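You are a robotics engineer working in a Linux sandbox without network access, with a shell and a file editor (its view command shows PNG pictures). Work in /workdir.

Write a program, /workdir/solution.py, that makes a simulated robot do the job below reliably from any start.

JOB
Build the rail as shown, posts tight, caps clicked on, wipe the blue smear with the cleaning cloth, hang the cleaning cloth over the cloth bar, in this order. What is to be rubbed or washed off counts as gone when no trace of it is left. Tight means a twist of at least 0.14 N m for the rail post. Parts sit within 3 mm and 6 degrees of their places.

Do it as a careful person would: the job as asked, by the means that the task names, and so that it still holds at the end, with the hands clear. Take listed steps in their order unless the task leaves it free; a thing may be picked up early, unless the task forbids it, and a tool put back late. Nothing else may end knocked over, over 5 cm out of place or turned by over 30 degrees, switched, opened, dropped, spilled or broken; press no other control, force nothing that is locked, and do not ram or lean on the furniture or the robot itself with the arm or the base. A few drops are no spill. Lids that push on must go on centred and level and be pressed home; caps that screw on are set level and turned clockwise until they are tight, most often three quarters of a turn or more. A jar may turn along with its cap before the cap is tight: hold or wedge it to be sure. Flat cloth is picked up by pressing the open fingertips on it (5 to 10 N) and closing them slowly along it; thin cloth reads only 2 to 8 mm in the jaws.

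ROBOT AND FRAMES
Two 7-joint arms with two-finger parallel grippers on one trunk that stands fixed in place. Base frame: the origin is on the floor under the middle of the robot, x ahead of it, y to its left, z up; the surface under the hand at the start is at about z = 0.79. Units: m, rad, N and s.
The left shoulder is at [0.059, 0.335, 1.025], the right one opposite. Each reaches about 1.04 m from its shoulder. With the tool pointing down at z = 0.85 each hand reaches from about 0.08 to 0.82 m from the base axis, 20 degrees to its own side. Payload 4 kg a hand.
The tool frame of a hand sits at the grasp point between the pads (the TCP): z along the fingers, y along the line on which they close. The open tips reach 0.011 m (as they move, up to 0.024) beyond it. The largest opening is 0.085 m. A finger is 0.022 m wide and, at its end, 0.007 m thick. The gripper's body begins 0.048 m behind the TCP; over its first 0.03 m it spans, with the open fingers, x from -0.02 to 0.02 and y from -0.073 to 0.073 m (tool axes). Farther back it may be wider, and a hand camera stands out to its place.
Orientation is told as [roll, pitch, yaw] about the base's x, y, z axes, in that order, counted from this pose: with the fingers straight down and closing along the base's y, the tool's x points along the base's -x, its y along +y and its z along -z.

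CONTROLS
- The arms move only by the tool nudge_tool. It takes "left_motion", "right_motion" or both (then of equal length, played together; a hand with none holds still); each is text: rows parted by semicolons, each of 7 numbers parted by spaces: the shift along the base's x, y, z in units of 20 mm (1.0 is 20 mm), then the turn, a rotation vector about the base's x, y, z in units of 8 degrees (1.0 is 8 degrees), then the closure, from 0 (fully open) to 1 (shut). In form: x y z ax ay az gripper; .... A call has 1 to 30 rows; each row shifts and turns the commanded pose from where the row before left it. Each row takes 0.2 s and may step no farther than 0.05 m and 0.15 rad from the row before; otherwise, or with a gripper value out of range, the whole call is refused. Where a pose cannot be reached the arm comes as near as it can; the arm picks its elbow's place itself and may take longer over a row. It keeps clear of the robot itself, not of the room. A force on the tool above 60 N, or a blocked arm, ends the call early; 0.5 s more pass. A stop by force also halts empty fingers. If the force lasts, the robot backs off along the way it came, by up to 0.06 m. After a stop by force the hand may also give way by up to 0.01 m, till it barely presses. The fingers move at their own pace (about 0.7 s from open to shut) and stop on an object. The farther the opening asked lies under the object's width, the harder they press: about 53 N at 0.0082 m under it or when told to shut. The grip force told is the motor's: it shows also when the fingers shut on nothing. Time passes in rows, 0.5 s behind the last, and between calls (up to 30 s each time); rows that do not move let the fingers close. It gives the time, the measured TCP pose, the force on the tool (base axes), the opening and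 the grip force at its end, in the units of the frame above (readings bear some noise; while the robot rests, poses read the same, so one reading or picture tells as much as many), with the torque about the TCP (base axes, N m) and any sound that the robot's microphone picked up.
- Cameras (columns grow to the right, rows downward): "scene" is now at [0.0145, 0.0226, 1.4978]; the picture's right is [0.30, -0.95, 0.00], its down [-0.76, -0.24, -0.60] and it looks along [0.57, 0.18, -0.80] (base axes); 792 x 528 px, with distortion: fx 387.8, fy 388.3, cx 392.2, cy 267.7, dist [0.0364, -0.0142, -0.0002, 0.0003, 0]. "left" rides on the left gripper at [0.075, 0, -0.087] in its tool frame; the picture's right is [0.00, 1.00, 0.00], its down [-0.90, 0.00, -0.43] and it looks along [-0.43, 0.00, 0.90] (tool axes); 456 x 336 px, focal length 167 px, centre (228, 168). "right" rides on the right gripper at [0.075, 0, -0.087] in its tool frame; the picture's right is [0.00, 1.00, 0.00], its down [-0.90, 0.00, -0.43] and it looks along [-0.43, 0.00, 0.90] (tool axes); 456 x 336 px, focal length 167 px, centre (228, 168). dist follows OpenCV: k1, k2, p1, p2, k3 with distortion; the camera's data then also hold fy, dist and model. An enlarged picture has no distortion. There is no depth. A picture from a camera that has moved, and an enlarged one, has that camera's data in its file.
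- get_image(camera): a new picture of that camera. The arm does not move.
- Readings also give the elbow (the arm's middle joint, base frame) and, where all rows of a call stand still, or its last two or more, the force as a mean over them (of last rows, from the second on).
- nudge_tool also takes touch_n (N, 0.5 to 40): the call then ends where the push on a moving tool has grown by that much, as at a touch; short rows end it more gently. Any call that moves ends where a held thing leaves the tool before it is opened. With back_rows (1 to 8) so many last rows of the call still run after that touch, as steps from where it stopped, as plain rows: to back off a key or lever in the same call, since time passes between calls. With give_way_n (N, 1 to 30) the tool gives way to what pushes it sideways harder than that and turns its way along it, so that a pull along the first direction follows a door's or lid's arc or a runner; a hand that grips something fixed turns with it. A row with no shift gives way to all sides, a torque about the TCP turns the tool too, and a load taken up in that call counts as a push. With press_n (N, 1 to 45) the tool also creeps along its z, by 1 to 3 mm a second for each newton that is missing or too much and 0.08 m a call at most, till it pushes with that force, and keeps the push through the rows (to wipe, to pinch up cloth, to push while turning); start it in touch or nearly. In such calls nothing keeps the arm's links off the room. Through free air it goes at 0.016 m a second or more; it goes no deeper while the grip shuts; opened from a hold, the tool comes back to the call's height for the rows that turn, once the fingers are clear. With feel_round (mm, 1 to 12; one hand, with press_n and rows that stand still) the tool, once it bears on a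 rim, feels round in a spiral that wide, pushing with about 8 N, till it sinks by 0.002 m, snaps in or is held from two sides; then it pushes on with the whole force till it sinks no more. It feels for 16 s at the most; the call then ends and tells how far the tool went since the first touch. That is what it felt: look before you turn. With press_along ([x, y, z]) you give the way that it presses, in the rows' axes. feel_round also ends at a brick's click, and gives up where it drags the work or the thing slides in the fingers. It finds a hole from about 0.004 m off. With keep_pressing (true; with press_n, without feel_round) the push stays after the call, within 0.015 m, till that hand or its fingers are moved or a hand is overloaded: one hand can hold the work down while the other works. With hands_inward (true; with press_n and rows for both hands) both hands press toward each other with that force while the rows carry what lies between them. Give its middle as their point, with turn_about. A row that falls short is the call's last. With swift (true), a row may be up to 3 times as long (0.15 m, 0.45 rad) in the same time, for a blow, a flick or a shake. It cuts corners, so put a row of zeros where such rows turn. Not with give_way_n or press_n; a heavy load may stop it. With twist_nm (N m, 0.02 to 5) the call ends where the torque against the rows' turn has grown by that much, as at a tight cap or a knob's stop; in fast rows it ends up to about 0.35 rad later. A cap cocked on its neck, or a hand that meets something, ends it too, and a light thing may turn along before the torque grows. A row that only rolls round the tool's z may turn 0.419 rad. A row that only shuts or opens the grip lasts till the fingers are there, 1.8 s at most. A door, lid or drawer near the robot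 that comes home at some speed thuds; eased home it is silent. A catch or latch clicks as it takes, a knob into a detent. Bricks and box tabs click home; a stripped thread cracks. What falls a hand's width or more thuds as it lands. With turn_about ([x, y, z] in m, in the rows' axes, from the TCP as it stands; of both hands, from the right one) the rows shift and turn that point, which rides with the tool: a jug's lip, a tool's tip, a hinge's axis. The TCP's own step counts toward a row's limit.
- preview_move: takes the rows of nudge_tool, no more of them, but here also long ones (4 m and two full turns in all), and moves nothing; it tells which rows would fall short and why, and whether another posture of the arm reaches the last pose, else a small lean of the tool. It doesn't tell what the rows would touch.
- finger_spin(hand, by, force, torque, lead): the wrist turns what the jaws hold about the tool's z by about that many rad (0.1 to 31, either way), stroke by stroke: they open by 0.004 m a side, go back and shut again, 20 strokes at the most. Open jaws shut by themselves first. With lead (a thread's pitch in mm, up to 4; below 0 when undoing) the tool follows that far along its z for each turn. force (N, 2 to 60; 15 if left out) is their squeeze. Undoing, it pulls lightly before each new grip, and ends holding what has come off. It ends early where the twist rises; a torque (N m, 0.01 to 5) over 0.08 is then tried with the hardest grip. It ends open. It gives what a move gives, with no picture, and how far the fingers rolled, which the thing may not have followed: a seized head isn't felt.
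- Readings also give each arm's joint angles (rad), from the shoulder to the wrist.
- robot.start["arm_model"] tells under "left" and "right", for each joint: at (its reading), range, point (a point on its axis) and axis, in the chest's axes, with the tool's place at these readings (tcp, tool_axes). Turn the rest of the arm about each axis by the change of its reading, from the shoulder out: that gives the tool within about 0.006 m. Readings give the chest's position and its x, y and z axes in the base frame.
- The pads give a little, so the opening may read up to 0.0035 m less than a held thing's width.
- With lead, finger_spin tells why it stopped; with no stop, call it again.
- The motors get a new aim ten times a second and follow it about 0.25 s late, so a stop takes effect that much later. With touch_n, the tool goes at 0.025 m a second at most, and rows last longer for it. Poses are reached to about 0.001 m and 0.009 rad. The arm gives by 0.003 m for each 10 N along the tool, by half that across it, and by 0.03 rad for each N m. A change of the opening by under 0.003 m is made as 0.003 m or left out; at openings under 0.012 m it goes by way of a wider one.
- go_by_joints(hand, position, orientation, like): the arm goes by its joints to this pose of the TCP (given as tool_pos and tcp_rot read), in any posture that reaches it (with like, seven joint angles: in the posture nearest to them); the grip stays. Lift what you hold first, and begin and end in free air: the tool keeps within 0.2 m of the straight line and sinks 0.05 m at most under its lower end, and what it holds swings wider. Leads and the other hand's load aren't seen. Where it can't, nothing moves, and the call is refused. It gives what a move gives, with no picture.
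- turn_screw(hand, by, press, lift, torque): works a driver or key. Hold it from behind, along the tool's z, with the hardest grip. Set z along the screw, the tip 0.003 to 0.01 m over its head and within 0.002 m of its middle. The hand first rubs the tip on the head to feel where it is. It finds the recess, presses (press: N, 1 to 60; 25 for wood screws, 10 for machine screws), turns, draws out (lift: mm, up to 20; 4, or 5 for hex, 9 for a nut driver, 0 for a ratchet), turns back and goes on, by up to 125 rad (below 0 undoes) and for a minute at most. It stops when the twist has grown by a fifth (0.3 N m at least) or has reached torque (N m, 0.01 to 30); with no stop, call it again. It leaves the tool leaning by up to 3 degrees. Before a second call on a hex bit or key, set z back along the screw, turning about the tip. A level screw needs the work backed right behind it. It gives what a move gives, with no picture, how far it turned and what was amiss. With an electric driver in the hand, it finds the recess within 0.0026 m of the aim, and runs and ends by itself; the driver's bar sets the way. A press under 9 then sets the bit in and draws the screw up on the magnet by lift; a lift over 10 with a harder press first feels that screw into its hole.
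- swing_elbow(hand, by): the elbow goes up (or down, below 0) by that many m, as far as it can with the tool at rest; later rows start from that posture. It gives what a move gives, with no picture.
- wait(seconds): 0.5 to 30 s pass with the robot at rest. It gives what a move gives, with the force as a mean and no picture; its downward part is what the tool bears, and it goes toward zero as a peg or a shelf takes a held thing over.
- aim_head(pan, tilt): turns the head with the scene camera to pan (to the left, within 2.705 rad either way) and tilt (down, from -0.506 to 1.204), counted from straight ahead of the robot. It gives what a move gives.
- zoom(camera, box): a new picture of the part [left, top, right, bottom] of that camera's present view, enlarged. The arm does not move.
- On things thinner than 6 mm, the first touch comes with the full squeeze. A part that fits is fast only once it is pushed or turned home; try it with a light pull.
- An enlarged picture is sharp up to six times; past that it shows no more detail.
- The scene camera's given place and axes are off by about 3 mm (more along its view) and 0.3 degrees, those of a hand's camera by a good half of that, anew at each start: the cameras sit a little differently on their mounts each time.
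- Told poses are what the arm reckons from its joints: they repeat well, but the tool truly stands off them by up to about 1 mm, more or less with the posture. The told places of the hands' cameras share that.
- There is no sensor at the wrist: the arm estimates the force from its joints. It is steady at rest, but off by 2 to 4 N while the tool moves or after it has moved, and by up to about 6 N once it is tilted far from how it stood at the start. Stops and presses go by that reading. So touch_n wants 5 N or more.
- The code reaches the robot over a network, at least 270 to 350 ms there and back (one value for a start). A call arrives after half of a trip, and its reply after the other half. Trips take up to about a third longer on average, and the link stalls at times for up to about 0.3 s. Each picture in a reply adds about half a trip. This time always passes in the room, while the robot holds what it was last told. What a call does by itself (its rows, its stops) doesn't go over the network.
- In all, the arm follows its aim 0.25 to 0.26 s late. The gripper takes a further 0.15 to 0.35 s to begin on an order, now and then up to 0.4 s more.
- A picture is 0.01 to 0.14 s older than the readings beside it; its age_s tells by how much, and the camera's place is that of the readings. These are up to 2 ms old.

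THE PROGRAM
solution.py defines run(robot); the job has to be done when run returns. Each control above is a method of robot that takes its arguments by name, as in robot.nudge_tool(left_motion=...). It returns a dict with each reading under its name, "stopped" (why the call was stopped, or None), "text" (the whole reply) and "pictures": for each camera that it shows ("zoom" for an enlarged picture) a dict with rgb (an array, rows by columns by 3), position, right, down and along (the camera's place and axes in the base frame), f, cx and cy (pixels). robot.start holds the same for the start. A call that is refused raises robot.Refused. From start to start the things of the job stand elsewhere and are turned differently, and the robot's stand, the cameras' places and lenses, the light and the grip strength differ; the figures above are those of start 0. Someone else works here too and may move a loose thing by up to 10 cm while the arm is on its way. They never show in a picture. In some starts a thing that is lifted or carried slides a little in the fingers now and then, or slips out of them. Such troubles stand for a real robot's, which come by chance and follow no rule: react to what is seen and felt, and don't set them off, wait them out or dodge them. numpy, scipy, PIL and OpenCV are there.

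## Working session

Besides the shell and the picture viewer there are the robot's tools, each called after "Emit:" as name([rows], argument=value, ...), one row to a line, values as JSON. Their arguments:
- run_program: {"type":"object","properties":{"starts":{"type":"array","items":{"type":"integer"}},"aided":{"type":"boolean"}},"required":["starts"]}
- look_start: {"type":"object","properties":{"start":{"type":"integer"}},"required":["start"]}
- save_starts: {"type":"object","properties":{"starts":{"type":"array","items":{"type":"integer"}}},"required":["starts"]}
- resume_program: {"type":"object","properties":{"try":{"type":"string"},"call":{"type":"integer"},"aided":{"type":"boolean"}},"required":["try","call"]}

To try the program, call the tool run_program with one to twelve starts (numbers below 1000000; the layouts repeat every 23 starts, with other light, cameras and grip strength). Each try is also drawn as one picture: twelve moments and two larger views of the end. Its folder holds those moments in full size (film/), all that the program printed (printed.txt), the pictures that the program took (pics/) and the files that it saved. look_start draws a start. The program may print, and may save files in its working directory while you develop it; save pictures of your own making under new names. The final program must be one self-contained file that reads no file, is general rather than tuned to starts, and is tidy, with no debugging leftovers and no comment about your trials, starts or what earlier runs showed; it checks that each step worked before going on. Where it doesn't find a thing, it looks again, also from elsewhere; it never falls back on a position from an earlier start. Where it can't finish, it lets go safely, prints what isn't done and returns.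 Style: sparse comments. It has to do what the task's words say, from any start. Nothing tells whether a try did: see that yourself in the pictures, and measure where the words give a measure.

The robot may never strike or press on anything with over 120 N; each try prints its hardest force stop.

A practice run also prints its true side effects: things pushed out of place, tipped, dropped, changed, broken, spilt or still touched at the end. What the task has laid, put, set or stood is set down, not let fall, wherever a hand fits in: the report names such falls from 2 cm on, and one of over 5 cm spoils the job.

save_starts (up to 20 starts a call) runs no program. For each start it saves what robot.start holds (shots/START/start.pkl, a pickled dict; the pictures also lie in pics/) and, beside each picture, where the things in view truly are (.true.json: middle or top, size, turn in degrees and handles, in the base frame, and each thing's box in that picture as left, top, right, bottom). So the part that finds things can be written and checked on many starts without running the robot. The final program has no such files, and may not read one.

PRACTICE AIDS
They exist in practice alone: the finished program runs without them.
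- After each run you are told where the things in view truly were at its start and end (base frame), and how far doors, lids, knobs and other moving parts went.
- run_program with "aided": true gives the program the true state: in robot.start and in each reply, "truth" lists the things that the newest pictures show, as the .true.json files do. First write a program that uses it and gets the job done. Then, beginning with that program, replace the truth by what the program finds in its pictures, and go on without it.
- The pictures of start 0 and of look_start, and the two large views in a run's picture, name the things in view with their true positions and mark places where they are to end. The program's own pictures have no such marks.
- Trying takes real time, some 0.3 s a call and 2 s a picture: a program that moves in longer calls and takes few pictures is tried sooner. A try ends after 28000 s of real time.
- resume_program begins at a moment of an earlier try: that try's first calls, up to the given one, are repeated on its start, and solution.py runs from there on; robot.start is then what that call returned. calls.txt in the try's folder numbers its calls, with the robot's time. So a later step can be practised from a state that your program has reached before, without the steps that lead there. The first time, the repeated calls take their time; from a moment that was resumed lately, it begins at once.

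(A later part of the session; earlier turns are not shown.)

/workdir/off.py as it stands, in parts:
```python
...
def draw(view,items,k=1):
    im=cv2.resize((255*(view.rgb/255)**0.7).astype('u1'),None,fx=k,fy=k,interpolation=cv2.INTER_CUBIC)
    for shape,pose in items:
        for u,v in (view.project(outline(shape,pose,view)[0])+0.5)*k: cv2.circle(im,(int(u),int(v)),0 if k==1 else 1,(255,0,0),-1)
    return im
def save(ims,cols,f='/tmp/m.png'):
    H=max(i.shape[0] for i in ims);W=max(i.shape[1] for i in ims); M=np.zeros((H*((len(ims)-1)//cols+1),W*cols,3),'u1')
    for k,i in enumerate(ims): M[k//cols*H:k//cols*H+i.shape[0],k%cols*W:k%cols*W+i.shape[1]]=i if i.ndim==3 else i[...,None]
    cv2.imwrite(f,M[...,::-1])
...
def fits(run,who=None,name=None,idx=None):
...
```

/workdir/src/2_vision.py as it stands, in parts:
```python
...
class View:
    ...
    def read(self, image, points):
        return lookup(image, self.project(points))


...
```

Emit:
run_program(starts=[115,116,117,118,120,122,127,128,129,136,137,132])

```text
start 115: the program ran to its end; ended at 876 s after 429 calls; force stops 0; side effects: none; picture: runs/028_start115/film.png
truly, at the start (base frame, m): rail foot middle [0.428, 0.052, 0.804], turned -82.0 degrees; cloth bar middle [0.33, 0.51, 0.814], turned -90.0 degrees; drip tray middle [0.394, 0.51, 0.807], turned -90.0 degrees; rail post middle [0.458, 0.44, 0.899], turned -90.0 degrees; end cap middle [0.482, 0.483, 0.806], turned -96.0 degrees; rail post middle [0.458, 0.37, 0.899], turned -90.0 degrees; end cap middle [0.286, 0.539, 0.798], turned 90.0 degrees; cleaning cloth middle [0.764, -0.301, 0.808], its own corners [[0.797, -0.313, 0.801], [0.784, -0.337, 0.812], [0.721, -0.325, 0.81], [0.714, -0.312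, 0.798]], 15% lying open; blue smear middle [0.655, -0.285, 0.794], turned -90.0 degrees
truly, at the end (base frame, m): rail foot middle [0.428, 0.052, 0.804], turned -82.0 degrees; cloth bar middle [0.427, 0.052, 0.99], turned -82.0 degrees; drip tray middle [0.428, 0.052, 0.807], turned -82.0 degrees; rail post middle [0.402, 0.236, 0.906], turned -110.0 degrees; end cap middle [0.453, -0.133, 1.005], turned -110.0 degrees; rail post middle [0.453, -0.133, 0.906], turned -140.0 degrees; end cap middle [0.402, 0.236, 1.005], turned 70.0 degrees; cleaning cloth middle [0.431, 0.026, 0.961], its own corners [[0.432, 0.048, 0.861], [0.433, 0.026, 0.977], [0.411, 0.017, 0.974], [0.469, -0.017, 0.867]], 10% lying open; blue smear middle [0.655, -0.285, 0.794], turned -90.0 degrees; parts board middle [0.4, 0.51, 0.801], turned -90.0 degrees
truly, parts that move: right mirror door turns from 0 (shut) to 105 (open) degrees: 0 at the start, 0 to 0 on the way, 0 at the end; top drawer slides from 0 (shut) to 420 (open) mm: 0 at the start, 0 to 0 on the way, 0 at the end; flip plug turns from 0 (shut) to 90 (open) degrees: 90 at the start, 90 to 90 on the way, 90 at the end; right cupboard door turns from 0 (shut) to 100 (open) degrees: 0 at the start, 0 to 0 on the way, 0 at the end; middle drawer slides from 0 (shut) to 420 (open) mm: 0 at the start, 0 to 0 on the way, 0 at the end; tap lever turns from 0 (shut) to 24 (open) degrees: -0 at the start, -0 to -0 on the way, -0 at the end
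The rail is built, the smear is wiped off and the cloth hangs over the bar.

start 116: the program ran to its end; ended at 1211 s after 593 calls; force stops 0; side effects: none; picture: runs/028_start116/film.png
truly, at the start (base frame, m): rail foot middle [0.402, -0.063, 0.804], turned 94.0 degrees; cloth bar middle [0.321, 0.407, 0.814], turned -89.0 degrees; drip tray middle [0.385, 0.408, 0.807], turned -89.0 degrees; rail post middle [0.451, 0.34, 0.899], turned -89.0 degrees; end cap middle [0.497, 0.553, 0.802], turned -94.0 degrees; rail post middle [0.452, 0.27, 0.899], turned -89.0 degrees; end cap middle [0.494, 0.426, 0.803], turned -96.0 degrees; cleaning cloth middle [0.764, -0.401, 0.808], its own corners [[0.797, -0.413, 0.801], [0.784, -0.437, 0.812], [0.721, -0.425, 0.81], [0.714, -0.412, 0.798]], 15% lying open; blue smear middle [0.655, -0.385, 0.794], turned -90.0 degrees; parts board middle [0.391, 0.409, 0.801], turned -89.0 degrees; sponge middle [0.6, 0.535, 0.806]
truly, at the end (base frame, m): rail foot middle [0.402, -0.063, 0.804], turned 93.0 degrees; cloth bar middle [0.402, -0.063, 0.99], turned -87.0 degrees; drip tray middle [0.402, -0.063, 0.807], turned -87.0 degrees; rail post middle [0.391, 0.122, 0.906], turned -115.0 degrees; end cap middle [0.391, 0.122, 1.005], turned -125.0 degrees; rail post middle [0.413, -0.249, 0.906], turned -100.0 degrees; end cap middle [0.413, -0.249, 1.005], turned -134.0 degrees; cleaning cloth middle [0.402, -0.065, 0.925], its own corners [[0.394, -0.026, 0.842], [0.394, -0.051, 0.841], [0.392, -0.118, 0.853], [0.42, -0.101, 0.838]], 6% lying open; parts board middle [0.391, 0.409, 0.801], turned -89.0 degrees; sponge middle [0.6, 0.535, 0.806]
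truly, parts that move: top drawer slides from 0 (shut) to 420 (open) mm: 0 at the start, 0 to 0 on the way, 0 at the end; flip plug turns from 0 (shut) to 90 (open) degrees: 90 at the start, 90 to 90 on the way, 90 at the end; right cupboard door turns from 0 (shut) to 100 (open) degrees: 0 at the start, 0 to 0 on the way, 0 at the end; middle drawer slides from 0 (shut) to 420 (open) mm: 0 at the start, 0 to 0 on the way, 0 at the end; left cupboard door turns from 0 (shut) to 100 (open) degrees: 0 at the start, 0 to 0 on the way, 0 at the end; shower door slides from 0 (shut) to 680 (open) mm: 465 at the start, 465 to 465 on the way, 465 at the end; tap lever turns from 0 (shut) to 24 (open) degrees: -0 at the start, -0 to -0 on the way, -0 at the end
The rail is built, the smear is wiped off and the cloth hangs over the bar.

start 117: the program ran to its end; ended at 865 s after 433 calls; force stops 0; side effects: none; picture: runs/028_start117/film.png
truly, at the start (base frame, m): rail foot middle [0.417, -0.119, 0.804], turned -94.0 degrees; cloth bar middle [0.33, 0.36, 0.814], turned -90.0 degrees; drip tray middle [0.394, 0.36, 0.807], turned -90.0 degrees; rail post middle [0.458, 0.29, 0.899], turned -90.0 degrees; end cap middle [0.481, 0.452, 0.806], turned -4.0 degrees; rail post middle [0.458, 0.22, 0.899], turned -90.0 degrees; end cap middle [0.463, 0.174, 0.806], turned 149.0 degrees; cleaning cloth middle [0.764, -0.451, 0.808], its own corners [[0.797, -0.463, 0.801], [0.784, -0.487, 0.812], [0.721, -0.475, 0.81], [0.714, -0.462, 0.798]], 15% lying open; blue smear middle [0.655, -0.435, 0.794], turned -90.0 degrees; parts board middle [0.4, 0.36, 0.801], turned -90.0 degrees
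truly, at the end (base frame, m): rail foot middle [0.417, -0.119, 0.804], turned -94.0 degrees; cloth bar middle [0.417, -0.119, 0.99], turned -93.0 degrees; drip tray middle [0.417, -0.119, 0.807], turned -94.0 degrees; rail post middle [0.429, 0.066, 0.906], turned -122.0 degrees; end cap middle [0.429, 0.066, 1.005], turned -48.0 degrees; rail post middle [0.406, -0.305, 0.906], turned -136.0 degrees; end cap middle [0.406, -0.305, 1.005], turned 166.0 degrees; cleaning cloth middle [0.417, -0.13, 0.925], its own corners [[0.415, -0.095, 0.841], [0.41, -0.112, 0.841], [0.4, -0.179, 0.852], [0.433, -0.169, 0.839]], 6% lying open; blue smear middle [0.655, -0.435, 0.794], turned -90.0 degrees; parts board middle [0.4, 0.36, 0.801], turned -90.0 degrees; sponge middle [0.6, 0.485, 0.806]
truly, parts that move: top drawer slides from 0 (shut) to 420 (open) mm: 0 at the start, 0 to 0 on the way, 0 at the end; middle drawer slides from 0 (shut) to 420 (open) mm: 0 at the start, 0 to 0 on the way, 0 at the end; flip plug turns from 0 (shut) to 90 (open) degrees: 90 at the start, 90 to 90 on the way, 90 at the end; right cupboard door turns from 0 (shut) to 100 (open) degrees: 0 at the start, 0 to 0 on the way, 0 at the end; left cupboard door turns from 0 (shut) to 100 (open) degrees: 0 at the start, 0 to 0 on the way, 0 at the end; tap lever turns from 0 (shut) to 24 (open) degrees: -0 at the start, -0 to -0 on the way, -0 at the end
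The rail is built, the smear is wiped off and the cloth hangs over the bar.

start 118: the program ran to its end; ended at 859 s after 446 calls; force stops 0; side effects: none; picture: runs/028_start118/film.png
truly, at the start (base frame, m): rail foot middle [0.45, -0.102, 0.804], turned -71.0 degrees; cloth bar middle [0.388, 0.354, 0.814], turned -88.0 degrees; drip tray middle [0.452, 0.356, 0.807], turned -88.0 degrees; rail post middle [0.518, 0.288, 0.899], turned -88.0 degrees; end cap middle [0.559, 0.176, 0.806], turned 98.0 degrees; rail post middle [0.521, 0.218, 0.899], turned -88.0 degrees; end cap middle [0.562, 0.376, 0.803], turned -45.0 degrees; cleaning cloth middle [0.814, -0.451, 0.808], its own corners [[0.847, -0.463, 0.801], [0.834, -0.487, 0.812], [0.771, -0.475, 0.81], [0.764, -0.462, 0.798]], 15% lying open; blue smear middle [0.705, -0.435, 0.794], turned -90.0 degrees; parts board middle [0.458, 0.356, 0.801], turned -88.0 degrees
truly, at the end (base frame, m): rail foot middle [0.45, -0.102, 0.804], turned -71.0 degrees; cloth bar middle [0.45, -0.102, 0.99], turned -71.0 degrees; drip tray middle [0.45, -0.103, 0.807], turned -71.0 degrees; rail post middle [0.389, 0.073, 0.906], turned -116.0 degrees; end cap middle [0.389, 0.073, 1.005], turned 80.0 degrees; rail post middle [0.511, -0.278, 0.906], turned -159.0 degrees; end cap middle [0.511, -0.278, 1.005], turned -169.0 degrees; cleaning cloth middle [0.449, -0.1, 0.925], its own corners [[0.433, -0.069, 0.844], [0.436, -0.085, 0.838], [0.448, -0.15, 0.848], [0.478, -0.132, 0.842]], 6% lying open; blue smear middle [0.705, -0.435, 0.794], turned -90.0 degrees; parts board middle [0.458, 0.356, 0.801], turned -88.0 degrees; sponge middle [0.65, 0.485, 0.806]
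truly, parts that move: right mirror door turns from 0 (shut) to 105 (open) degrees: 0 at the start, 0 to 0 on the way, 0 at the end; top drawer slides from 0 (shut) to 420 (open) mm: 0 at the start, 0 to 0 on the way, 0 at the end; middle drawer slides from 0 (shut) to 420 (open) mm: 0 at the start, 0 to 0 on the way, 0 at the end; flip plug turns from 0 (shut) to 90 (open) degrees: 90 at the start, 90 to 90 on the way, 90 at the end; right cupboard door turns from 0 (shut) to 100 (open) degrees: 0 at the start, 0 to 0 on the way, 0 at the end; tap lever turns from 0 (shut) to 24 (open) degrees: -0 at the start, -0 to -0 on the way, -0 at the end
The rail is built, the smear is wiped off and the cloth hangs over the bar.

start 120: the program ran to its end; ended at 930 s after 471 calls; force stops 0; side effects: none; picture: runs/028_start120/film.png
truly, at the start (base frame, m): rail foot middle [0.457, -0.122, 0.804], turned 97.0 degrees; cloth bar middle [0.38, 0.36, 0.814], turned -90.0 degrees; drip tray middle [0.444, 0.36, 0.807], turned -90.0 degrees; rail post middle [0.508, 0.29, 0.899], turned -90.0 degrees; end cap middle [0.562, 0.321, 0.798], turned -141.0 degrees; rail post middle [0.508, 0.22, 0.899], turned -90.0 degrees; end cap middle [0.465, 0.192, 0.806], turned 167.0 degrees; cleaning cloth middle [0.814, -0.451, 0.808], its own corners [[0.847, -0.463, 0.801], [0.834, -0.487, 0.812], [0.771, -0.475, 0.81], [0.764, -0.462, 0.798]], 15% lying open; blue smear middle [0.705, -0.435, 0.794], turned -90.0 degrees; parts board middle [0.45, 0.36, 0.801], turned -90.0 degrees
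truly, at the end (base frame, m): rail foot middle [0.456, -0.122, 0.804], turned 97.0 degrees; cloth bar middle [0.456, -0.123, 0.99], turned -83.0 degrees; drip tray middle [0.457, -0.123, 0.807], turned -83.0 degrees; rail post middle [0.434, 0.062, 0.906], turned -112.0 degrees; end cap middle [0.434, 0.062, 1.005], turned -167.0 degrees; rail post middle [0.479, -0.307, 0.906], turned -172.0 degrees; end cap middle [0.479, -0.307, 1.005], turned -166.0 degrees; cleaning cloth middle [0.457, -0.131, 0.925], its own corners [[0.448, -0.097, 0.845], [0.447, -0.115, 0.837], [0.447, -0.182, 0.847], [0.479, -0.169, 0.843]], 6% lying open; blue smear middle [0.705, -0.435, 0.794], turned -90.0 degrees; parts board middle [0.45, 0.36, 0.801], turned -90.0 degrees; sponge middle [0.65, 0.485, 0.806]
truly, parts that move: right mirror door turns from 0 (shut) to 105 (open) degrees: 0 at the start, 0 to 0 on the way, 0 at the end; top drawer slides from 0 (shut) to 420 (open) mm: 0 at the start, 0 to 0 on the way, 0 at the end; middle drawer slides from 0 (shut) to 420 (open) mm: 0 at the start, 0 to 0 on the way, 0 at the end; shower door slides from 0 (shut) to 680 (open) mm: 465 at the start, 465 to 465 on the way, 465 at the end; flip plug turns from 0 (shut) to 90 (open) degrees: 90 at the start, 90 to 90 on the way, 90 at the end; right cupboard door turns from 0 (shut) to 100 (open) degrees: 0 at the start, 0 to 0 on the way, 0 at the end; left cupboard door turns from 0 (shut) to 100 (open) degrees: 0 at the start, 0 to 0 on the way, 0 at the end; tap lever turns from 0 (shut) to 24 (open) degrees: -0 at the start, -0 to -0 on the way, -0 at the end
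The rail is built, the smear is wiped off and the cloth hangs over the bar.

start 122: the program ran to its end; ended at 924 s after 466 calls; force stops 0; side effects: none; picture: runs/028_start122/film.png
truly, at the start (base frame, m): rail foot middle [0.463, -0.01, 0.804], turned -102.0 degrees; cloth bar middle [0.38, 0.46, 0.814], turned -90.0 degrees; drip tray middle [0.444, 0.46, 0.807], turned -90.0 degrees; rail post middle [0.508, 0.39, 0.899], turned -90.0 degrees; end cap middle [0.339, 0.411, 0.798], turned 114.0 degrees; rail post middle [0.508, 0.32, 0.899], turned -90.0 degrees; end cap middle [0.481, 0.246, 0.803], turned -71.0 degrees; cleaning cloth middle [0.814, -0.351, 0.808], its own corners [[0.847, -0.363, 0.801], [0.834, -0.387, 0.812], [0.771, -0.375, 0.81], [0.764, -0.361, 0.798]], 15% lying open; blue smear middle [0.705, -0.335, 0.794], turned -90.0 degrees; parts board middle [0.45, 0.46, 0.801], turned -90.0 degrees
truly, at the end (base frame, m): rail foot middle [0.463, -0.01, 0.804], turned -102.0 degrees; cloth bar middle [0.463, -0.01, 0.99], turned -102.0 degrees; drip tray middle [0.463, -0.01, 0.807], turned -102.0 degrees; rail post middle [0.502, 0.172, 0.906], turned -115.0 degrees; end cap middle [0.502, 0.172, 1.005], turned 93.0 degrees; rail post middle [0.424, -0.192, 0.906], turned -146.0 degrees; end cap middle [0.424, -0.192, 1.005], turned -114.0 degrees; cleaning cloth middle [0.461, -0.018, 0.925], its own corners [[0.463, 0.017, 0.843], [0.455, -0.001, 0.839], [0.435, -0.064, 0.851], [0.471, -0.057, 0.84]], 6% lying open; blue smear middle [0.705, -0.335, 0.794], turned -90.0 degrees; parts board middle [0.45, 0.46, 0.801], turned -90.0 degrees
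truly, parts that move: top drawer slides from 0 (shut) to 420 (open) mm: 0 at the start, 0 to 0 on the way, 0 at the end; middle drawer slides from 0 (shut) to 420 (open) mm: 0 at the start, 0 to 0 on the way, 0 at the end; flip plug turns from 0 (shut) to 90 (open) degrees: 90 at the start, 90 to 90 on the way, 90 at the end; right cupboard door turns from 0 (shut) to 100 (open) degrees: 0 at the start, 0 to 0 on the way, 0 at the end; left cupboard door turns from 0 (shut) to 100 (open) degrees: 0 at the start, 0 to 0 on the way, 0 at the end; tap lever turns from 0 (shut) to 24 (open) degrees: -0 at the start, -0 to -0 on the way, -0 at the end; right mirror door turns from 0 (shut) to 105 (open) degrees: 0 at the start, 0 to 0 on the way, 0 at the end
The rail is built, the smear is wiped off and the cloth hangs over the bar.

start 127: the program ran to its end; ended at 1030 s after 518 calls; force stops 0; side effects: none; picture: runs/028_start127/film.png
truly, at the start (base frame, m): rail foot middle [0.435, -0.057, 0.804], turned -94.0 degrees; cloth bar middle [0.324, 0.402, 0.814], turned -87.0 degrees; drip tray middle [0.388, 0.406, 0.807], turned -87.0 degrees; rail post middle [0.455, 0.339, 0.899], turned -87.0 degrees; end cap middle [0.47, 0.196, 0.803], turned -134.0 degrees; rail post middle [0.459, 0.27, 0.899], turned -87.0 degrees; cleaning cloth middle [0.764, -0.401, 0.808], its own corners [[0.797, -0.413, 0.801], [0.784, -0.437, 0.812], [0.721, -0.425, 0.81], [0.714, -0.412, 0.798]], 15% lying open; blue smear middle [0.655, -0.385, 0.794], turned -90.0 degrees; parts board middle [0.394, 0.406, 0.801], turned -87.0 degrees
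truly, at the end (base frame, m): rail foot middle [0.434, -0.057, 0.804], turned -94.0 degrees; cloth bar middle [0.434, -0.058, 0.99], turned -94.0 degrees; drip tray middle [0.434, -0.057, 0.807], turned -94.0 degrees; rail post middle [0.447, 0.129, 0.906], turned -107.0 degrees; end cap middle [0.447, 0.128, 1.005], turned -159.0 degrees; rail post middle [0.421, -0.243, 0.906], turned -106.0 degrees; end cap middle [0.421, -0.243, 1.005], turned -42.0 degrees; cleaning cloth middle [0.433, -0.065, 0.925], its own corners [[0.432, -0.028, 0.843], [0.427, -0.048, 0.838], [0.415, -0.113, 0.85], [0.447, -0.104, 0.841]], 6% lying open; blue smear middle [0.655, -0.385, 0.794], turned -90.0 degrees; parts board middle [0.394, 0.406, 0.801], turned -87.0 degrees; sponge middle [0.6, 0.535, 0.806]
truly, parts that move: right mirror door turns from 0 (shut) to 105 (open) degrees: 0 at the start, 0 to 0 on the way, 0 at the end; flip plug turns from 0 (shut) to 90 (open) degrees: 90 at the start, 90 to 90 on the way, 90 at the end; top drawer slides from 0 (shut) to 420 (open) mm: 0 at the start, 0 to 0 on the way, 0 at the end; right cupboard door turns from 0 (shut) to 100 (open) degrees: 0 at the start, 0 to 0 on the way, 0 at the end; middle drawer slides from 0 (shut) to 420 (open) mm: 0 at the start, 0 to 0 on the way, 0 at the end; left cupboard door turns from 0 (shut) to 100 (open) degrees: 0 at the start, 0 to 0 on the way, 0 at the end; tap lever turns from 0 (shut) to 24 (open) degrees: -0 at the start, -0 to -0 on the way, -0 at the end
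The rail is built, the smear is wiped off and the cloth hangs over the bar.

start 128: the program ran to its end; ended at 896 s after 463 calls; force stops 0; side effects: none; picture: runs/028_start128/film.png
truly, at the start (base frame, m): rail foot middle [0.386, -0.073, 0.804], turned -105.0 degrees; cloth bar middle [0.333, 0.411, 0.814], turned -91.0 degrees; drip tray middle [0.397, 0.41, 0.807], turned -91.0 degrees; rail post middle [0.46, 0.339, 0.899], turned -91.0 degrees; end cap middle [0.49, 0.222, 0.806], turned -10.0 degrees; rail post middle [0.459, 0.269, 0.899], turned -91.0 degrees; end cap middle [0.391, 0.247, 0.806], turned -80.0 degrees; cleaning cloth middle [0.764, -0.401, 0.808], its own corners [[0.797, -0.413, 0.801], [0.784, -0.437, 0.812], [0.721, -0.425, 0.81], [0.714, -0.412, 0.798]], 15% lying open; blue smear middle [0.655, -0.385, 0.794], turned -90.0 degrees; parts board middle [0.403, 0.41, 0.801], turned -91.0 degrees; sponge middle [0.6, 0.535, 0.806]
truly, at the end (base frame, m): rail foot middle [0.387, -0.073, 0.804], turned -105.0 degrees; cloth bar middle [0.387, -0.072, 0.99], turned -105.0 degrees; drip tray middle [0.387, -0.073, 0.807], turned -105.0 degrees; rail post middle [0.434, 0.107, 0.906], turned -118.0 degrees; end cap middle [0.434, 0.107, 1.005], turned -24.0 degrees; rail post middle [0.34, -0.253, 0.906], turned -137.0 degrees; end cap middle [0.34, -0.253, 1.005], turned 148.0 degrees; cleaning cloth middle [0.386, -0.075, 0.925], its own corners [[0.391, -0.041, 0.84], [0.383, -0.057, 0.842], [0.358, -0.119, 0.851], [0.394, -0.118, 0.838]], 6% lying open; parts board middle [0.403, 0.41, 0.801], turned -91.0 degrees; sponge middle [0.6, 0.535, 0.806]
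truly, parts that move: top drawer slides from 0 (shut) to 420 (open) mm: 0 at the start, 0 to 0 on the way, 0 at the end; middle drawer slides from 0 (shut) to 420 (open) mm: 0 at the start, 0 to 0 on the way, 0 at the end; right cupboard door turns from 0 (shut) to 100 (open) degrees: 0 at the start, 0 to 0 on the way, 0 at the end; flip plug turns from 0 (shut) to 90 (open) degrees: 90 at the start, 90 to 90 on the way, 90 at the end; left cupboard door turns from 0 (shut) to 100 (open) degrees: 0 at the start, 0 to 0 on the way, 0 at the end; tap lever turns from 0 (shut) to 24 (open) degrees: -0 at the start, -0 to -0 on the way, -0 at the end
The rail is built, the smear is wiped off and the cloth hangs over the bar.

start 129: the program ran to its end; ended at 902 s after 453 calls; force stops 0; side effects: none; picture: runs/028_start129/film.png
truly, at the start (base frame, m): rail foot middle [0.333, -0.128, 0.804], turned -102.0 degrees; cloth bar middle [0.269, 0.359, 0.814], turned -89.0 degrees; drip tray middle [0.333, 0.36, 0.807], turned -89.0 degrees; rail post middle [0.398, 0.292, 0.899], turned -89.0 degrees; end cap middle [0.445, 0.421, 0.798], turned -54.0 degrees; rail post middle [0.4, 0.222, 0.899], turned -89.0 degrees; end cap middle [0.371, 0.145, 0.803], turned 151.0 degrees; cleaning cloth middle [0.714, -0.451, 0.808], its own corners [[0.747, -0.463, 0.801], [0.734, -0.487, 0.812], [0.671, -0.475, 0.81], [0.664, -0.462, 0.798]], 15% lying open; blue smear middle [0.605, -0.435, 0.794], turned -90.0 degrees; parts board middle [0.339, 0.36, 0.801], turned -89.0 degrees
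truly, at the end (base frame, m): rail foot middle [0.333, -0.129, 0.804], turned -102.0 degrees; cloth bar middle [0.332, -0.129, 0.99], turned -102.0 degrees; drip tray middle [0.333, -0.128, 0.807], turned -102.0 degrees; rail post middle [0.371, 0.053, 0.906], turned -114.0 degrees; end cap middle [0.371, 0.053, 1.005], turned -31.0 degrees; rail post middle [0.295, -0.311, 0.906], turned -116.0 degrees; end cap middle [0.295, -0.311, 1.005], turned 154.0 degrees; cleaning cloth middle [0.331, -0.135, 0.925], its own corners [[0.335, -0.103, 0.845], [0.328, -0.111, 0.835], [0.308, -0.18, 0.847], [0.34, -0.175, 0.842]], 6% lying open; blue smear middle [0.605, -0.435, 0.794], turned -90.0 degrees; parts board middle [0.339, 0.36, 0.801], turned -89.0 degrees; sponge middle [0.55, 0.485, 0.806]
truly, parts that move: right mirror door turns from 0 (shut) to 105 (open) degrees: 0 at the start, 0 to 0 on the way, 0 at the end; top drawer slides from 0 (shut) to 420 (open) mm: 0 at the start, 0 to 0 on the way, 0 at the end; right cupboard door turns from 0 (shut) to 100 (open) degrees: 0 at the start, 0 to 0 on the way, 0 at the end; flip plug turns from 0 (shut) to 90 (open) degrees: 90 at the start, 90 to 90 on the way, 90 at the end; middle drawer slides from 0 (shut) to 420 (open) mm: 0 at the start, 0 to 0 on the way, 0 at the end; left cupboard door turns from 0 (shut) to 100 (open) degrees: 0 at the start, 0 to 0 on the way, 0 at the end; tap lever turns from 0 (shut) to 24 (open) degrees: -0 at the start, -0 to -0 on the way, -0 at the end
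The rail is built, the smear is wiped off and the cloth hangs over the bar.

start 136: the program ran to its end; ended at 920 s after 454 calls; force stops 0; side effects: none; picture: runs/028_start136/film.png
truly, at the start (base frame, m): rail foot middle [0.406, -0.039, 0.804], turned -80.0 degrees; cloth bar middle [0.329, 0.41, 0.814], turned -89.0 degrees; drip tray middle [0.393, 0.412, 0.807], turned -89.0 degrees; rail post middle [0.459, 0.343, 0.899], turned -89.0 degrees; end cap middle [0.482, 0.465, 0.806], turned -6.0 degrees; rail post middle [0.46, 0.273, 0.899], turned -89.0 degrees; end cap middle [0.506, 0.304, 0.803], turned 155.0 degrees; cleaning cloth middle [0.764, -0.401, 0.808], its own corners [[0.797, -0.413, 0.801], [0.784, -0.437, 0.812], [0.721, -0.425, 0.81], [0.714, -0.412, 0.798]], 15% lying open; blue smear middle [0.655, -0.385, 0.794], turned -90.0 degrees; parts board middle [0.399, 0.412, 0.801], turned -89.0 degrees
truly, at the end (base frame, m): rail foot middle [0.406, -0.039, 0.804], turned -80.0 degrees; cloth bar middle [0.406, -0.039, 0.99], turned -80.0 degrees; drip tray middle [0.406, -0.039, 0.807], turned -81.0 degrees; rail post middle [0.376, 0.144, 0.906], turned -124.0 degrees; end cap middle [0.437, -0.223, 1.005], turned -8.0 degrees; rail post middle [0.437, -0.223, 0.906], turned -140.0 degrees; end cap middle [0.376, 0.144, 1.005], turned 82.0 degrees; cleaning cloth middle [0.406, -0.041, 0.925], its own corners [[0.397, -0.006, 0.842], [0.396, -0.026, 0.84], [0.401, -0.092, 0.851], [0.431, -0.076, 0.84]], 6% lying open; blue smear middle [0.655, -0.385, 0.794], turned -90.0 degrees; parts board middle [0.399, 0.412, 0.801], turned -89.0 degrees; sponge middle [0.6, 0.535, 0.806]
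truly, parts that move: right mirror door turns from 0 (shut) to 105 (open) degrees: 0 at the start, 0 to 0 on the way, 0 at the end; top drawer slides from 0 (shut) to 420 (open) mm: 0 at the start, 0 to 0 on the way, 0 at the end; flip plug turns from 0 (shut) to 90 (open) degrees: 90 at the start, 90 to 90 on the way, 90 at the end; right cupboard door turns from 0 (shut) to 100 (open) degrees: 0 at the start, 0 to 0 on the way, 0 at the end; middle drawer slides from 0 (shut) to 420 (open) mm: 0 at the start, 0 to 0 on the way, 0 at the end; tap lever turns from 0 (shut) to 24 (open) degrees: -0 at the start, -0 to -0 on the way, -0 at the end
The rail is built, the smear is wiped off and the cloth hangs over the bar.

start 137: the program ran to its end; ended at 883 s after 458 calls; force stops 0; side effects: none; picture: runs/028_start137/film.png
truly, at the start (base frame, m): rail foot middle [0.502, -0.013, 0.804], turned -91.0 degrees; cloth bar middle [0.421, 0.455, 0.814], turned -88.0 degrees; drip tray middle [0.485, 0.457, 0.807], turned -88.0 degrees; rail post middle [0.551, 0.389, 0.899], turned -88.0 degrees; end cap middle [0.554, 0.534, 0.806], turned -103.0 degrees; rail post middle [0.554, 0.319, 0.899], turned -88.0 degrees; end cap middle [0.583, 0.246, 0.803], turned -24.0 degrees; cleaning cloth middle [0.864, -0.351, 0.808], its own corners [[0.897, -0.363, 0.801], [0.884, -0.387, 0.812], [0.821, -0.375, 0.81], [0.814, -0.362, 0.798]], 15% lying open; blue smear middle [0.755, -0.335, 0.794], turned -90.0 degrees; parts board middle [0.491, 0.457, 0.801], turned -88.0 degrees
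truly, at the end (base frame, m): rail foot middle [0.503, -0.013, 0.804], turned -91.0 degrees; cloth bar middle [0.503, -0.012, 0.99], turned -91.0 degrees; drip tray middle [0.503, -0.012, 0.807], turned -91.0 degrees; rail post middle [0.506, 0.173, 0.906], turned -104.0 degrees; end cap middle [0.499, -0.199, 1.005], turned -147.0 degrees; rail post middle [0.499, -0.199, 0.906], turned -134.0 degrees; end cap middle [0.506, 0.173, 1.005], turned 1.0 degrees; cleaning cloth middle [0.502, -0.042, 0.946], its own corners [[0.52, -0.02, 0.846], [0.498, -0.043, 0.959], [0.515, -0.08, 0.959], [0.531, -0.092, 0.857]], 9% lying open; blue smear middle [0.755, -0.335, 0.794], turned -90.0 degrees; parts board middle [0.491, 0.457, 0.801], turned -88.0 degrees
truly, parts that move: top drawer slides from 0 (shut) to 420 (open) mm: 0 at the start, 0 to 0 on the way, 0 at the end; middle drawer slides from 0 (shut) to 420 (open) mm: 0 at the start, 0 to 0 on the way, 0 at the end; flip plug turns from 0 (shut) to 90 (open) degrees: 90 at the start, 90 to 90 on the way, 90 at the end; right cupboard door turns from 0 (shut) to 100 (open) degrees: 0 at the start, 0 to 0 on the way, 0 at the end; left cupboard door turns from 0 (shut) to 100 (open) degrees: 0 at the start, 0 to 0 on the way, 0 at the end; tap lever turns from 0 (shut) to 24 (open) degrees: -0 at the start, -0 to -0 on the way, -0 at the end; right mirror door turns from 0 (shut) to 105 (open) degrees: 0 at the start, 0 to 0 on the way, 0 at the end
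The rail is built, the smear is wiped off and the cloth hangs over the bar.

start 132: the program ran to its end; ended at 916 s after 461 calls; force stops 0; side effects: none; picture: runs/028_start132/film.png
truly, at the start (base frame, m): rail foot middle [0.513, 0.053, 0.804], turned -80.0 degrees; cloth bar middle [0.419, 0.508, 0.814], turned -88.0 degrees; drip tray middle [0.483, 0.509, 0.807], turned -88.0 degrees; rail post middle [0.549, 0.441, 0.899], turned -88.0 degrees; end cap middle [0.556, 0.609, 0.806], turned -68.0 degrees; rail post middle [0.551, 0.371, 0.899], turned -88.0 degrees; end cap middle [0.557, 0.499, 0.806], turned 62.0 degrees; cleaning cloth middle [0.864, -0.301, 0.808], its own corners [[0.897, -0.313, 0.801], [0.884, -0.337, 0.812], [0.821, -0.325, 0.81], [0.814, -0.312, 0.798]], 15% lying open; blue smear middle [0.755, -0.285, 0.794], turned -90.0 degrees; parts board middle [0.489, 0.51, 0.801], turned -88.0 degrees
truly, at the end (base frame, m): rail foot middle [0.513, 0.053, 0.804], turned -80.0 degrees; cloth bar middle [0.514, 0.053, 0.99], turned -80.0 degrees; drip tray middle [0.514, 0.054, 0.807], turned -81.0 degrees; rail post middle [0.482, 0.237, 0.906], turned -107.0 degrees; end cap middle [0.544, -0.13, 1.005], turned -133.0 degrees; rail post middle [0.544, -0.13, 0.906], turned -137.0 degrees; end cap middle [0.482, 0.237, 1.005], turned 34.0 degrees; cleaning cloth middle [0.516, 0.04, 0.924], its own corners [[0.506, 0.074, 0.84], [0.505, 0.059, 0.841], [0.511, -0.01, 0.851], [0.538, 0.003, 0.84]], 6% lying open; blue smear middle [0.755, -0.285, 0.794], turned -90.0 degrees; parts board middle [0.489, 0.51, 0.801], turned -88.0 degrees
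truly, parts that move: top drawer slides from 0 (shut) to 420 (open) mm: 0 at the start, 0 to 0 on the way, 0 at the end; middle drawer slides from 0 (shut) to 420 (open) mm: 0 at the start, 0 to 0 on the way, 0 at the end; flip plug turns from 0 (shut) to 90 (open) degrees: 90 at the start, 90 to 90 on the way, 90 at the end; right cupboard door turns from 0 (shut) to 100 (open) degrees: 0 at the start, 0 to 0 on the way, 0 at the end; left cupboard door turns from 0 (shut) to 100 (open) degrees: 0 at the start, 0 to 0 on the way, 0 at the end; tap lever turns from 0 (shut) to 24 (open) degrees: -0 at the start, -0 to -0 on the way, -0 at the end; right mirror door turns from 0 (shut) to 105 (open) degrees: 0 at the start, 0 to 0 on the way, 0 at the end
The rail is built, the smear is wiped off and the cloth hangs over the bar.
```

```bash
cd /workdir; ./sb 028; python3 - <<'E'
exec(open('/workdir/off.py').read())
ims=[]
for s in (115,137,136):
  for f in list(fits(f'028_start{s}',['cloth']))[-3:]:
    ims.append(cv2.resize(draw(f['views'][0],[]),(480,320)))
save(ims,3)
E
for f in runs/028_start*/log.txt; do w=$(grep -B1 "\] drape" $f | head -1 | grep -o " w0[0-9.]*"); c=$(grep -A12 "\] drape" $f | grep "cloth#" | head -1 | sed 's/.*cloth#[0-9]* //'); p=$(grep -A6 "take_cloth" $f | grep touch_n | head -1 | grep -o "([^)]*)"); [ -n "$w" ] && echo "$(basename $(dirname $f)) $w $p $(echo $c | tr -d '[]' | awk '{print $1,$7}')"; done
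```

```text
== runs/028_start115
== runs/028_start116
[331  the end cap is not where it was
[363  ! heard: thud
[363  the end cap has slipped
[401  ! heard: thud
[401  the end cap has slipped
== runs/028_start117
== runs/028_start118
== runs/028_start120
[92  the jaws did not close on the drip tray
== runs/028_start122
== runs/028_start127
[349  the left hand did not get where it was sent x5
== runs/028_start128
[329  the end cap is not where it was
== runs/028_start129
== runs/028_start132
[365  the jaws did not close on the end cap
== runs/028_start136
[363  the end cap is not where it was
== runs/028_start137
028_start115  w0.0080 (793.4 -232.4 826.7 yaw 0.0 tilt 157.3) 4873 0.9223
028_start116  w0.0085 (792.4 -331.1 826.4 yaw 0.2 tilt 156.8) 5297 0.9249
028_start117  w0.0080 (792.0 -378.3 826.6 yaw 0.2 tilt 157.0) 4690 0.942
028_start118  w0.0084 (839.9 -386.6 826.2 yaw 0.3 tilt 151.1) 5739 0.9262
028_start120  w0.0090 (841.9 -384.0 827.0 yaw -0.1 tilt 151.4) 5480 0.9344
028_start122  w0.0088 (839.5 -280.8 827.9 yaw 0.1 tilt 151.3) 4720 0.9259
028_start127  w0.0084 (791.2 -334.2 827.0 yaw 0.1 tilt 157.2) 5067 0.9281
028_start128  w0.0089 (790.0 -332.4 826.3 yaw 0.1 tilt 156.9) 3457 0.9507
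028_start129  w0.0080 (739.7 -384.4 827.1 yaw 0.0 tilt 162.7) 3618 0.9373
028_start132  w0.0084 (894.7 -230.8 826.1 yaw 0.3 tilt 151.4) 4782 0.9239
028_start136  w0.0088 (790.3 -332.2 826.7 yaw 0.0 tilt 156.9) 4680 0.9287
028_start137  w0.0084 (884.7 -282.4 828.1 yaw -0.1 tilt 151.3) 5169 0.9248
```

View /tmp/m.png

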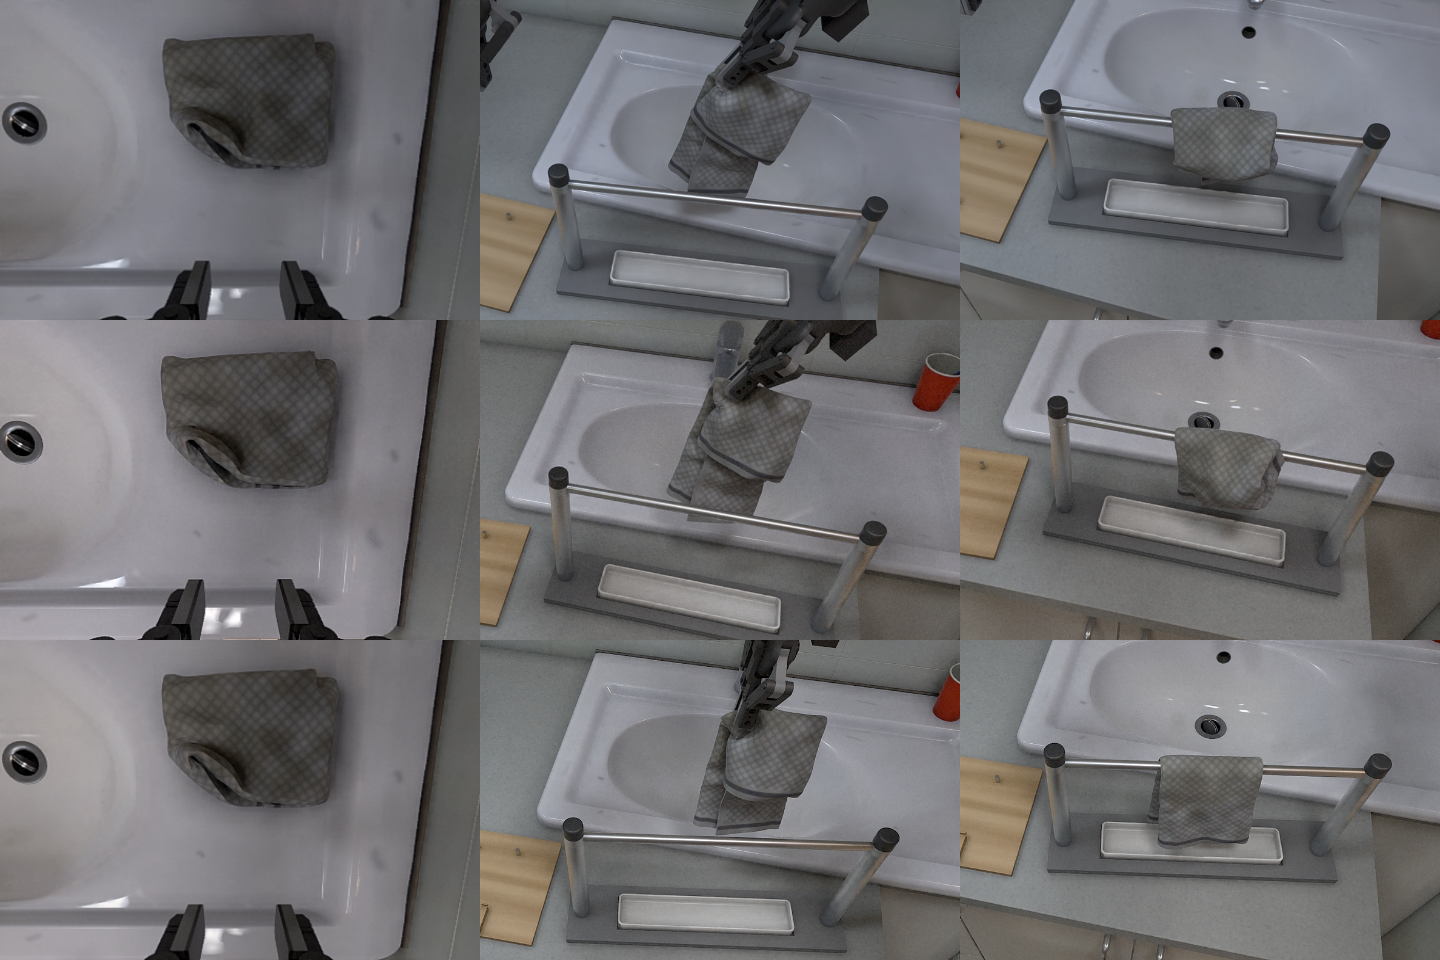

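```bash
cd /workdir && n=$(grep -n "SETBACK" runs/028_start127/log.txt | head -1| cut -d: -f1); sed -n "$((n-18)),$((n+3))p" runs/028_start127/log.txt | cut -c1-210; n=$(grep -n "SETBACK" runs/028_start127/log.txt | tail -1| cut -d: -f1); ./lg 028_start127 $n $((n+45)) 150; for s in 120 132; do n=$(grep -n "SETBACK" runs/028_start$s/log.txt | head -1| cut -d: -f1); ./lg 028_start$s $((n-7)) $((n+14)) 150; done
```

```text
[337 708s]  ~ swing l (434.4 421.7 873.1 yaw -75.1 tilt 168.6) F[-0.3 -0.1  2.3] w0.0407 g0.2 q[ 2.5 -0.4  3.   2.  -0.2  0.8  1.9] e[0.22 0.41 1.41] {'hand': 'left', 'by': 0.3}
[337 708s]  ! left hand out of reach, approached as far as the arm can: row 1
[338 708s]  fit#44 pick end cap v1 (437.2 408.4 806.4 yaw -143.1 tilt 0.0) d=[-0.1 -0.1  0. ] q=0.83
[339 711s]  ~ nudge l (435.2 411.5 823.8 yaw -75.2 tilt 168.6) F[-0.7  1.6  3.5] w0.0407 g0.0 q[ 2.4 -0.6  2.7  2.   0.1  0.6  1.6] e[0.23 0.47 1.38] {'touch_n': 9.0}
[340 712s]  ~ nudge l (436.5 411.4 823.8 yaw -75.2 tilt 168.6) F[-0.5  1.   3.1] w0.0407 g0.1 q[ 2.4 -0.6  2.7  2.   0.1  0.6  1.6] e[0.23 0.47 1.38] 
[341 714s]  ~ nudge l (436.2 412.5 824.8 yaw -75.2 tilt 168.6) F[-0.7  0.8  3.3] w0.0407 g0.1 q[ 2.4 -0.6  2.7  2.   0.1  0.6  1.6] e[0.23 0.47 1.38] 
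[342 714s]  ~ nudge l (436.3 411.3 823.4 yaw -75.2 tilt 168.6) F[-0.9  0.7  3.3] w0.0407 g0.0 q[ 2.4 -0.6  2.7  2.   0.1  0.6  1.6] e[0.23 0.47 1.38] 
[343 716s]  ~ nudge l (436.1 412.5 824.8 yaw -75.2 tilt 168.6) F[-0.7  1.1  3.6] w0.0407 g0.0 q[ 2.4 -0.6  2.7  2.   0.1  0.6  1.6] e[0.23 0.47 1.38] 
[344 717s]  ~ nudge l (436.4 411.6 823.8 yaw -75.2 tilt 168.6) F[-0.6  1.1  3.9] w0.0407 g0.0 q[ 2.4 -0.6  2.7  2.   0.1  0.6  1.6] e[0.23 0.47 1.38] 
[345 718s]  ~ nudge l (436.4 411.6 824.0 yaw -75.2 tilt 168.6) F[-0.7  1.2  4.1] w0.0248 g47.7 q[ 2.4 -0.6  2.7  2.   0.1  0.6  1.6] e[0.23 0.47 1.38] 
[346 720s]  ~ nudge l (436.2 412.1 859.2 yaw -75.2 tilt 168.6) F[ 1.5 -0.3  3.1] w0.0248 g47.8 q[ 2.3 -0.5  2.6  2.   0.1  0.7  1.6] e[0.21 0.46 1.4 ] 
[346 720s] insert end cap (418.6 -240.1 1024.0 yaw -56.1 tilt 168.6)
[347 727s]  ~ nudge l (397.9 -28.7 1028.1 yaw -62.7 tilt 168.2) F[-1.2  0.4  2.5] w0.0248 g48.1 q[ 3.1 -0.8  1.5  1.6  0.9  1.4 -0.4] e[0.36 0.34 1.32] 
[347 727s]  ! left hand out of reach, approached as far as the arm can: row 22 (row 22: joint 1 at its end (1 is at the shoulder); short by 0.011 m and 0.0 rad)
[348 728s]  ~ nudge l (398.3 -29.4 1028.0 yaw -62.8 tilt 168.2) F[0.2 1.  1.9] w0.0248 g48.2 q[ 3.1 -0.7  1.6  1.6  0.8  1.3 -0.4] e[0.34 0.34 1.34] 
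[348 728s]  ! left hand out of reach, approached as far as the arm can: row 1 (row 1: joint 1 at its end (1 is at the shoulder); short by 0.009 m and 0.0 rad)
[349 729s]  ~ nudge l (398.9 -30.5 1029.1 yaw -62.3 tilt 167.7) F[0.5 0.7 1.9] w0.0248 g48.3 q[ 3.1 -0.7  1.6  1.6  0.8  1.3 -0.4] e[0.33 0.34 1.34] 
[349 729s]  ! left hand out of reach, approached as far as the arm can: row 1 (row 1: joint 1 at its end (1 is at the shoulder); short by 0.009 m and 0.0 rad)
[349 729s]  SETBACK the left hand did not get where it was sent
[349 729s] recover
[351 729s] insert end cap (418.7 -240.5 1023.6 yaw -56.1 tilt 169.2)
[352 731s]  ~ nudge l (400.5 -31.2 1029.9 yaw -62.2 tilt 167.7) F[-0.7  2.3  1.8] w0.0248 g47.5 q[ 3.1 -0.7  1.6  1.6  0.8  1.3 -0.4] e[0.34 0.34 1.34] 
[369 746s]  SETBACK the left hand did not get where it was sent
[369 746s] recover
[371 746s] put_down
[372 753s]  ~ nudge l (435.1 459.6 855.4 yaw -0.1 tilt 179.8) w0.0248 g48.1 
[373 756s]  ~ swing l (435.9 458.9 855.1 yaw -0.2 tilt 179.7) w0.0248 g47.8 {'hand': 'left', 'by': 0.3}
[373 756s]  ! left hand out of reach, approached as far as the arm can: row 1
[374 760s]  ~ nudge l (435.6 458.5 826.1 yaw -0.2 tilt 179.8) w0.0248 g48.0 {'touch_n': 6.0}
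[374 760s]  ! stopped in row 17 (left hand): the force on the tool changed by as much as was asked
[374 760s]  let_go
[375 762s]   ~ nudge l (435.6 458.6 826.1 yaw -0.2 tilt 179.8) w0.0403 g0.0 
[376 764s]   ~ nudge l (435.2 458.9 876.7 yaw -0.2 tilt 179.8) w0.0403 g0.1  (x1)
[376 764s] locate end cap
[376 764s]  inspect end cap (435.3 458.3 808.7 yaw -68.5 tilt 9.3)
[378 767s]   ~ nudge l (434.7 458.5 1090.1 yaw 18.3 tilt 179.8) w0.0403 g0.2 
[380 769s]   ~ nudge l (435.8 458.2 1130.3 yaw 18.2 tilt 179.7) w0.0403 g0.1  (x1)
[381 776s]   ~ go_by l (419.5 318.2 1129.7 yaw -2.8 tilt 179.7) w0.0403 g0.0 {'hand': 'left', 'position': [0.419, 0.31825, 1.13], 'like': [0, 0.2, 0, 
[382 779s]   ~ nudge l (225.8 578.4 1090.0 yaw 55.6 tilt 179.5) w0.0403 g0.1 
[383 779s]   fit#45 recognise end cap v3 (433.6 458.9 806.3 yaw -0.0 tilt 0.6) q=0.83
[383 779s]   -> True
[383 779s] pick end cap
[383 779s]  plan_grip left end cap w0.0246 (433.6 458.9 806.3 yaw -160.8 tilt 0.0)
[383 779s]   -> (431.8 462.1 824.1 yaw -60.0 tilt 168.5)
[384 788s]  ~ nudge l (427.2 470.8 872.6 yaw -60.2 tilt 168.7) w0.0403 g0.0 
[385 788s]  fit#46 pick end cap v1 (433.7 459.1 806.3 yaw -160.8 tilt 0.0) d=[0.2 0.2 0. ] q=0.83
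[386 792s]  ~ nudge l (431.7 462.1 823.0 yaw -60.1 tilt 168.6) w0.0403 g0.0 {'touch_n': 9.0}
[390 798s]  ~ nudge l (431.6 462.0 859.2 yaw -60.1 tilt 168.2) w0.0248 g47.6  (x4)
[390 798s] insert end cap (419.2 -239.7 1024.4 yaw -68.3 tilt 168.2)
[391 805s]  ~ nudge l (417.5 -212.3 1051.9 yaw -68.0 tilt 168.2) w0.0248 g48.1 
[392 806s]  ~ nudge l (420.2 -239.7 1055.8 yaw -68.4 tilt 168.5) w0.0248 g47.8  (x1)
[394 806s]  fit#47 measured rail foot v2 (433.3 -57.2 790.0 yaw -94.0 tilt 0.0) d=[-0.3  0.1  0. ] q=0.71
[396 810s]  ~ nudge l (419.3 -240.0 1038.2 yaw -68.4 tilt 169.5) w0.0248 g47.9 
[398 810s]  fit#48 measured rail foot v2 (433.6 -57.3 790.0 yaw -94.0 tilt 0.0) d=[ 0.2 -0.1  0. ] q=0.76
[400 813s]  ~ nudge l (419.7 -239.6 1038.2 yaw -68.5 tilt 170.5) w0.0248 g47.3 
[401 818s]  ~ nudge l (420.0 -240.1 1024.5 yaw -68.5 tilt 170.1) w0.0248 g47.7 {'touch_n': 6.0}
[401 818s]  ! stopped in row 20 (left hand): the force on the tool changed by as much as was asked
[403 818s]  fit#49 measured rail foot v2 (433.7 -57.4 790.0 yaw -94.0 tilt 0.0) d=[ 0.1 -0.1  0. ] q=0.75
[404 818s]  let_go
[86 132s]  ~ nudge l (446.6 390.4 829.1 yaw -90.0 tilt 178.8) w0.0718 g5.7 
[92 139s]  ~ nudge l (444.3 390.6 824.5 yaw -90.0 tilt 179.9) w0.0503 g0.0  (x6)
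[92 139s]  SETBACK the jaws did not close on the drip tray
[92 139s] recover
[93 140s]  ~ nudge l (444.4 390.7 824.6 yaw -90.0 tilt 179.9) w0.0663 g0.1 
[94 142s]  ~ nudge l (443.7 391.0 864.5 yaw -90.0 tilt 179.9) w0.0663 g0.1  (x1)
[94 142s] locate drip tray
[94 142s]  inspect drip tray (443.7 359.8 797.4 yaw -89.9 tilt 0.6)
[97 146s]   ~ nudge l (404.2 428.7 1091.0 yaw -30.5 tilt 179.6) w0.0663 g0.1 
[100 151s]   ~ nudge l (443.9 118.5 1089.3 yaw -29.4 tilt 179.9) w0.0663 g0.0  (x1)
[102 151s]   fit#13 recognise drip tray v6 (467.1 378.3 796.8 yaw -89.2 tilt 0.5) q=0.05
[102 151s]   -> False
[103 159s]  ~ nudge l (449.5 360.4 1100.5 yaw 3.9 tilt 179.9) w0.0663 g0.2 
[107 159s]  fit#14 track_board parts board v4 (449.7 359.9 790.0 yaw -89.9 tilt 0.0) d=[ 0.1  0.1 -0. ] q=0.65
[107 159s]  candidates drip tray [. . . .]
[107 159s]   -> [(467.2 405.2 798.0 yaw -88.5 tilt 0.0) (449.2 -118.8 798.0 yaw -83.3 tilt 0.0) (433.2 -316.8 798.0 yaw -180.0 tilt 0.0) (433.2 123.2 
[107 159s]  inspect drip tray (467.2 405.2 798.0 yaw -88.5 tilt 0.0)
[360 744s]  plan_grip left end cap w0.0246 (557.4 499.8 806.5 yaw 26.1 tilt 0.0)
[360 744s]   -> (557.4 499.8 824.7 yaw 15.0 tilt 180.0)
[361 750s]  ~ nudge l (558.0 499.9 875.7 yaw 15.2 tilt 179.7) w0.0412 g0.0 
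[362 750s]  fit#49 pick end cap v1 (557.2 499.4 806.6 yaw 26.1 tilt 0.0) d=[-0.1 -0.4  0. ] q=0.83
[363 754s]  ~ nudge l (556.4 499.5 824.8 yaw 14.7 tilt 179.7) w0.0412 g0.1 {'touch_n': 9.0}
[365 758s]  ~ nudge l (557.7 498.5 824.7 yaw 14.7 tilt 179.7) w0.0000 g28.2  (x2)
[365 758s]  SETBACK the jaws did not close on the end cap
[365 758s] recover
[366 759s]  ~ nudge l (557.7 498.6 824.7 yaw 14.7 tilt 179.7) w0.0160 g0.0 
[367 761s]  ~ nudge l (557.5 498.5 864.1 yaw 14.7 tilt 179.7) w0.0160 g0.0  (x1)
[367 761s] locate end cap
[367 761s]  inspect end cap (557.4 499.8 806.5 yaw 26.1 tilt 0.0)
[369 764s]   ~ nudge l (488.0 460.1 1090.5 yaw 16.3 tilt 179.8) w0.0160 g0.0 
[371 767s]   ~ nudge l (349.2 620.4 1089.5 yaw 44.3 tilt 179.6) w0.0160 g0.0  (x1)
[372 767s]   fit#50 recognise end cap v3 (561.7 502.3 806.1 yaw 7.0 tilt 38.5) q=0.15
[372 767s]   -> False
[373 770s]  ~ nudge l (488.7 509.8 1100.2 yaw 22.0 tilt 179.7) w0.0160 g0.0 
[377 770s]  fit#51 track_board parts board v4 (488.4 509.2 790.0 yaw -88.2 tilt 0.0) d=[ 0.5 -0.5  0. ] q=0.69
[377 770s]  candidates end cap [. . . .]
[377 770s]   -> [(501.2 431.8 805.4 yaw 0.0 tilt 0.3) (453.8 798.7 803.4 yaw -0.0 tilt 4.4)]
[377 770s]  inspect end cap (501.2 431.8 805.4 yaw 0.0 tilt 0.3)
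```

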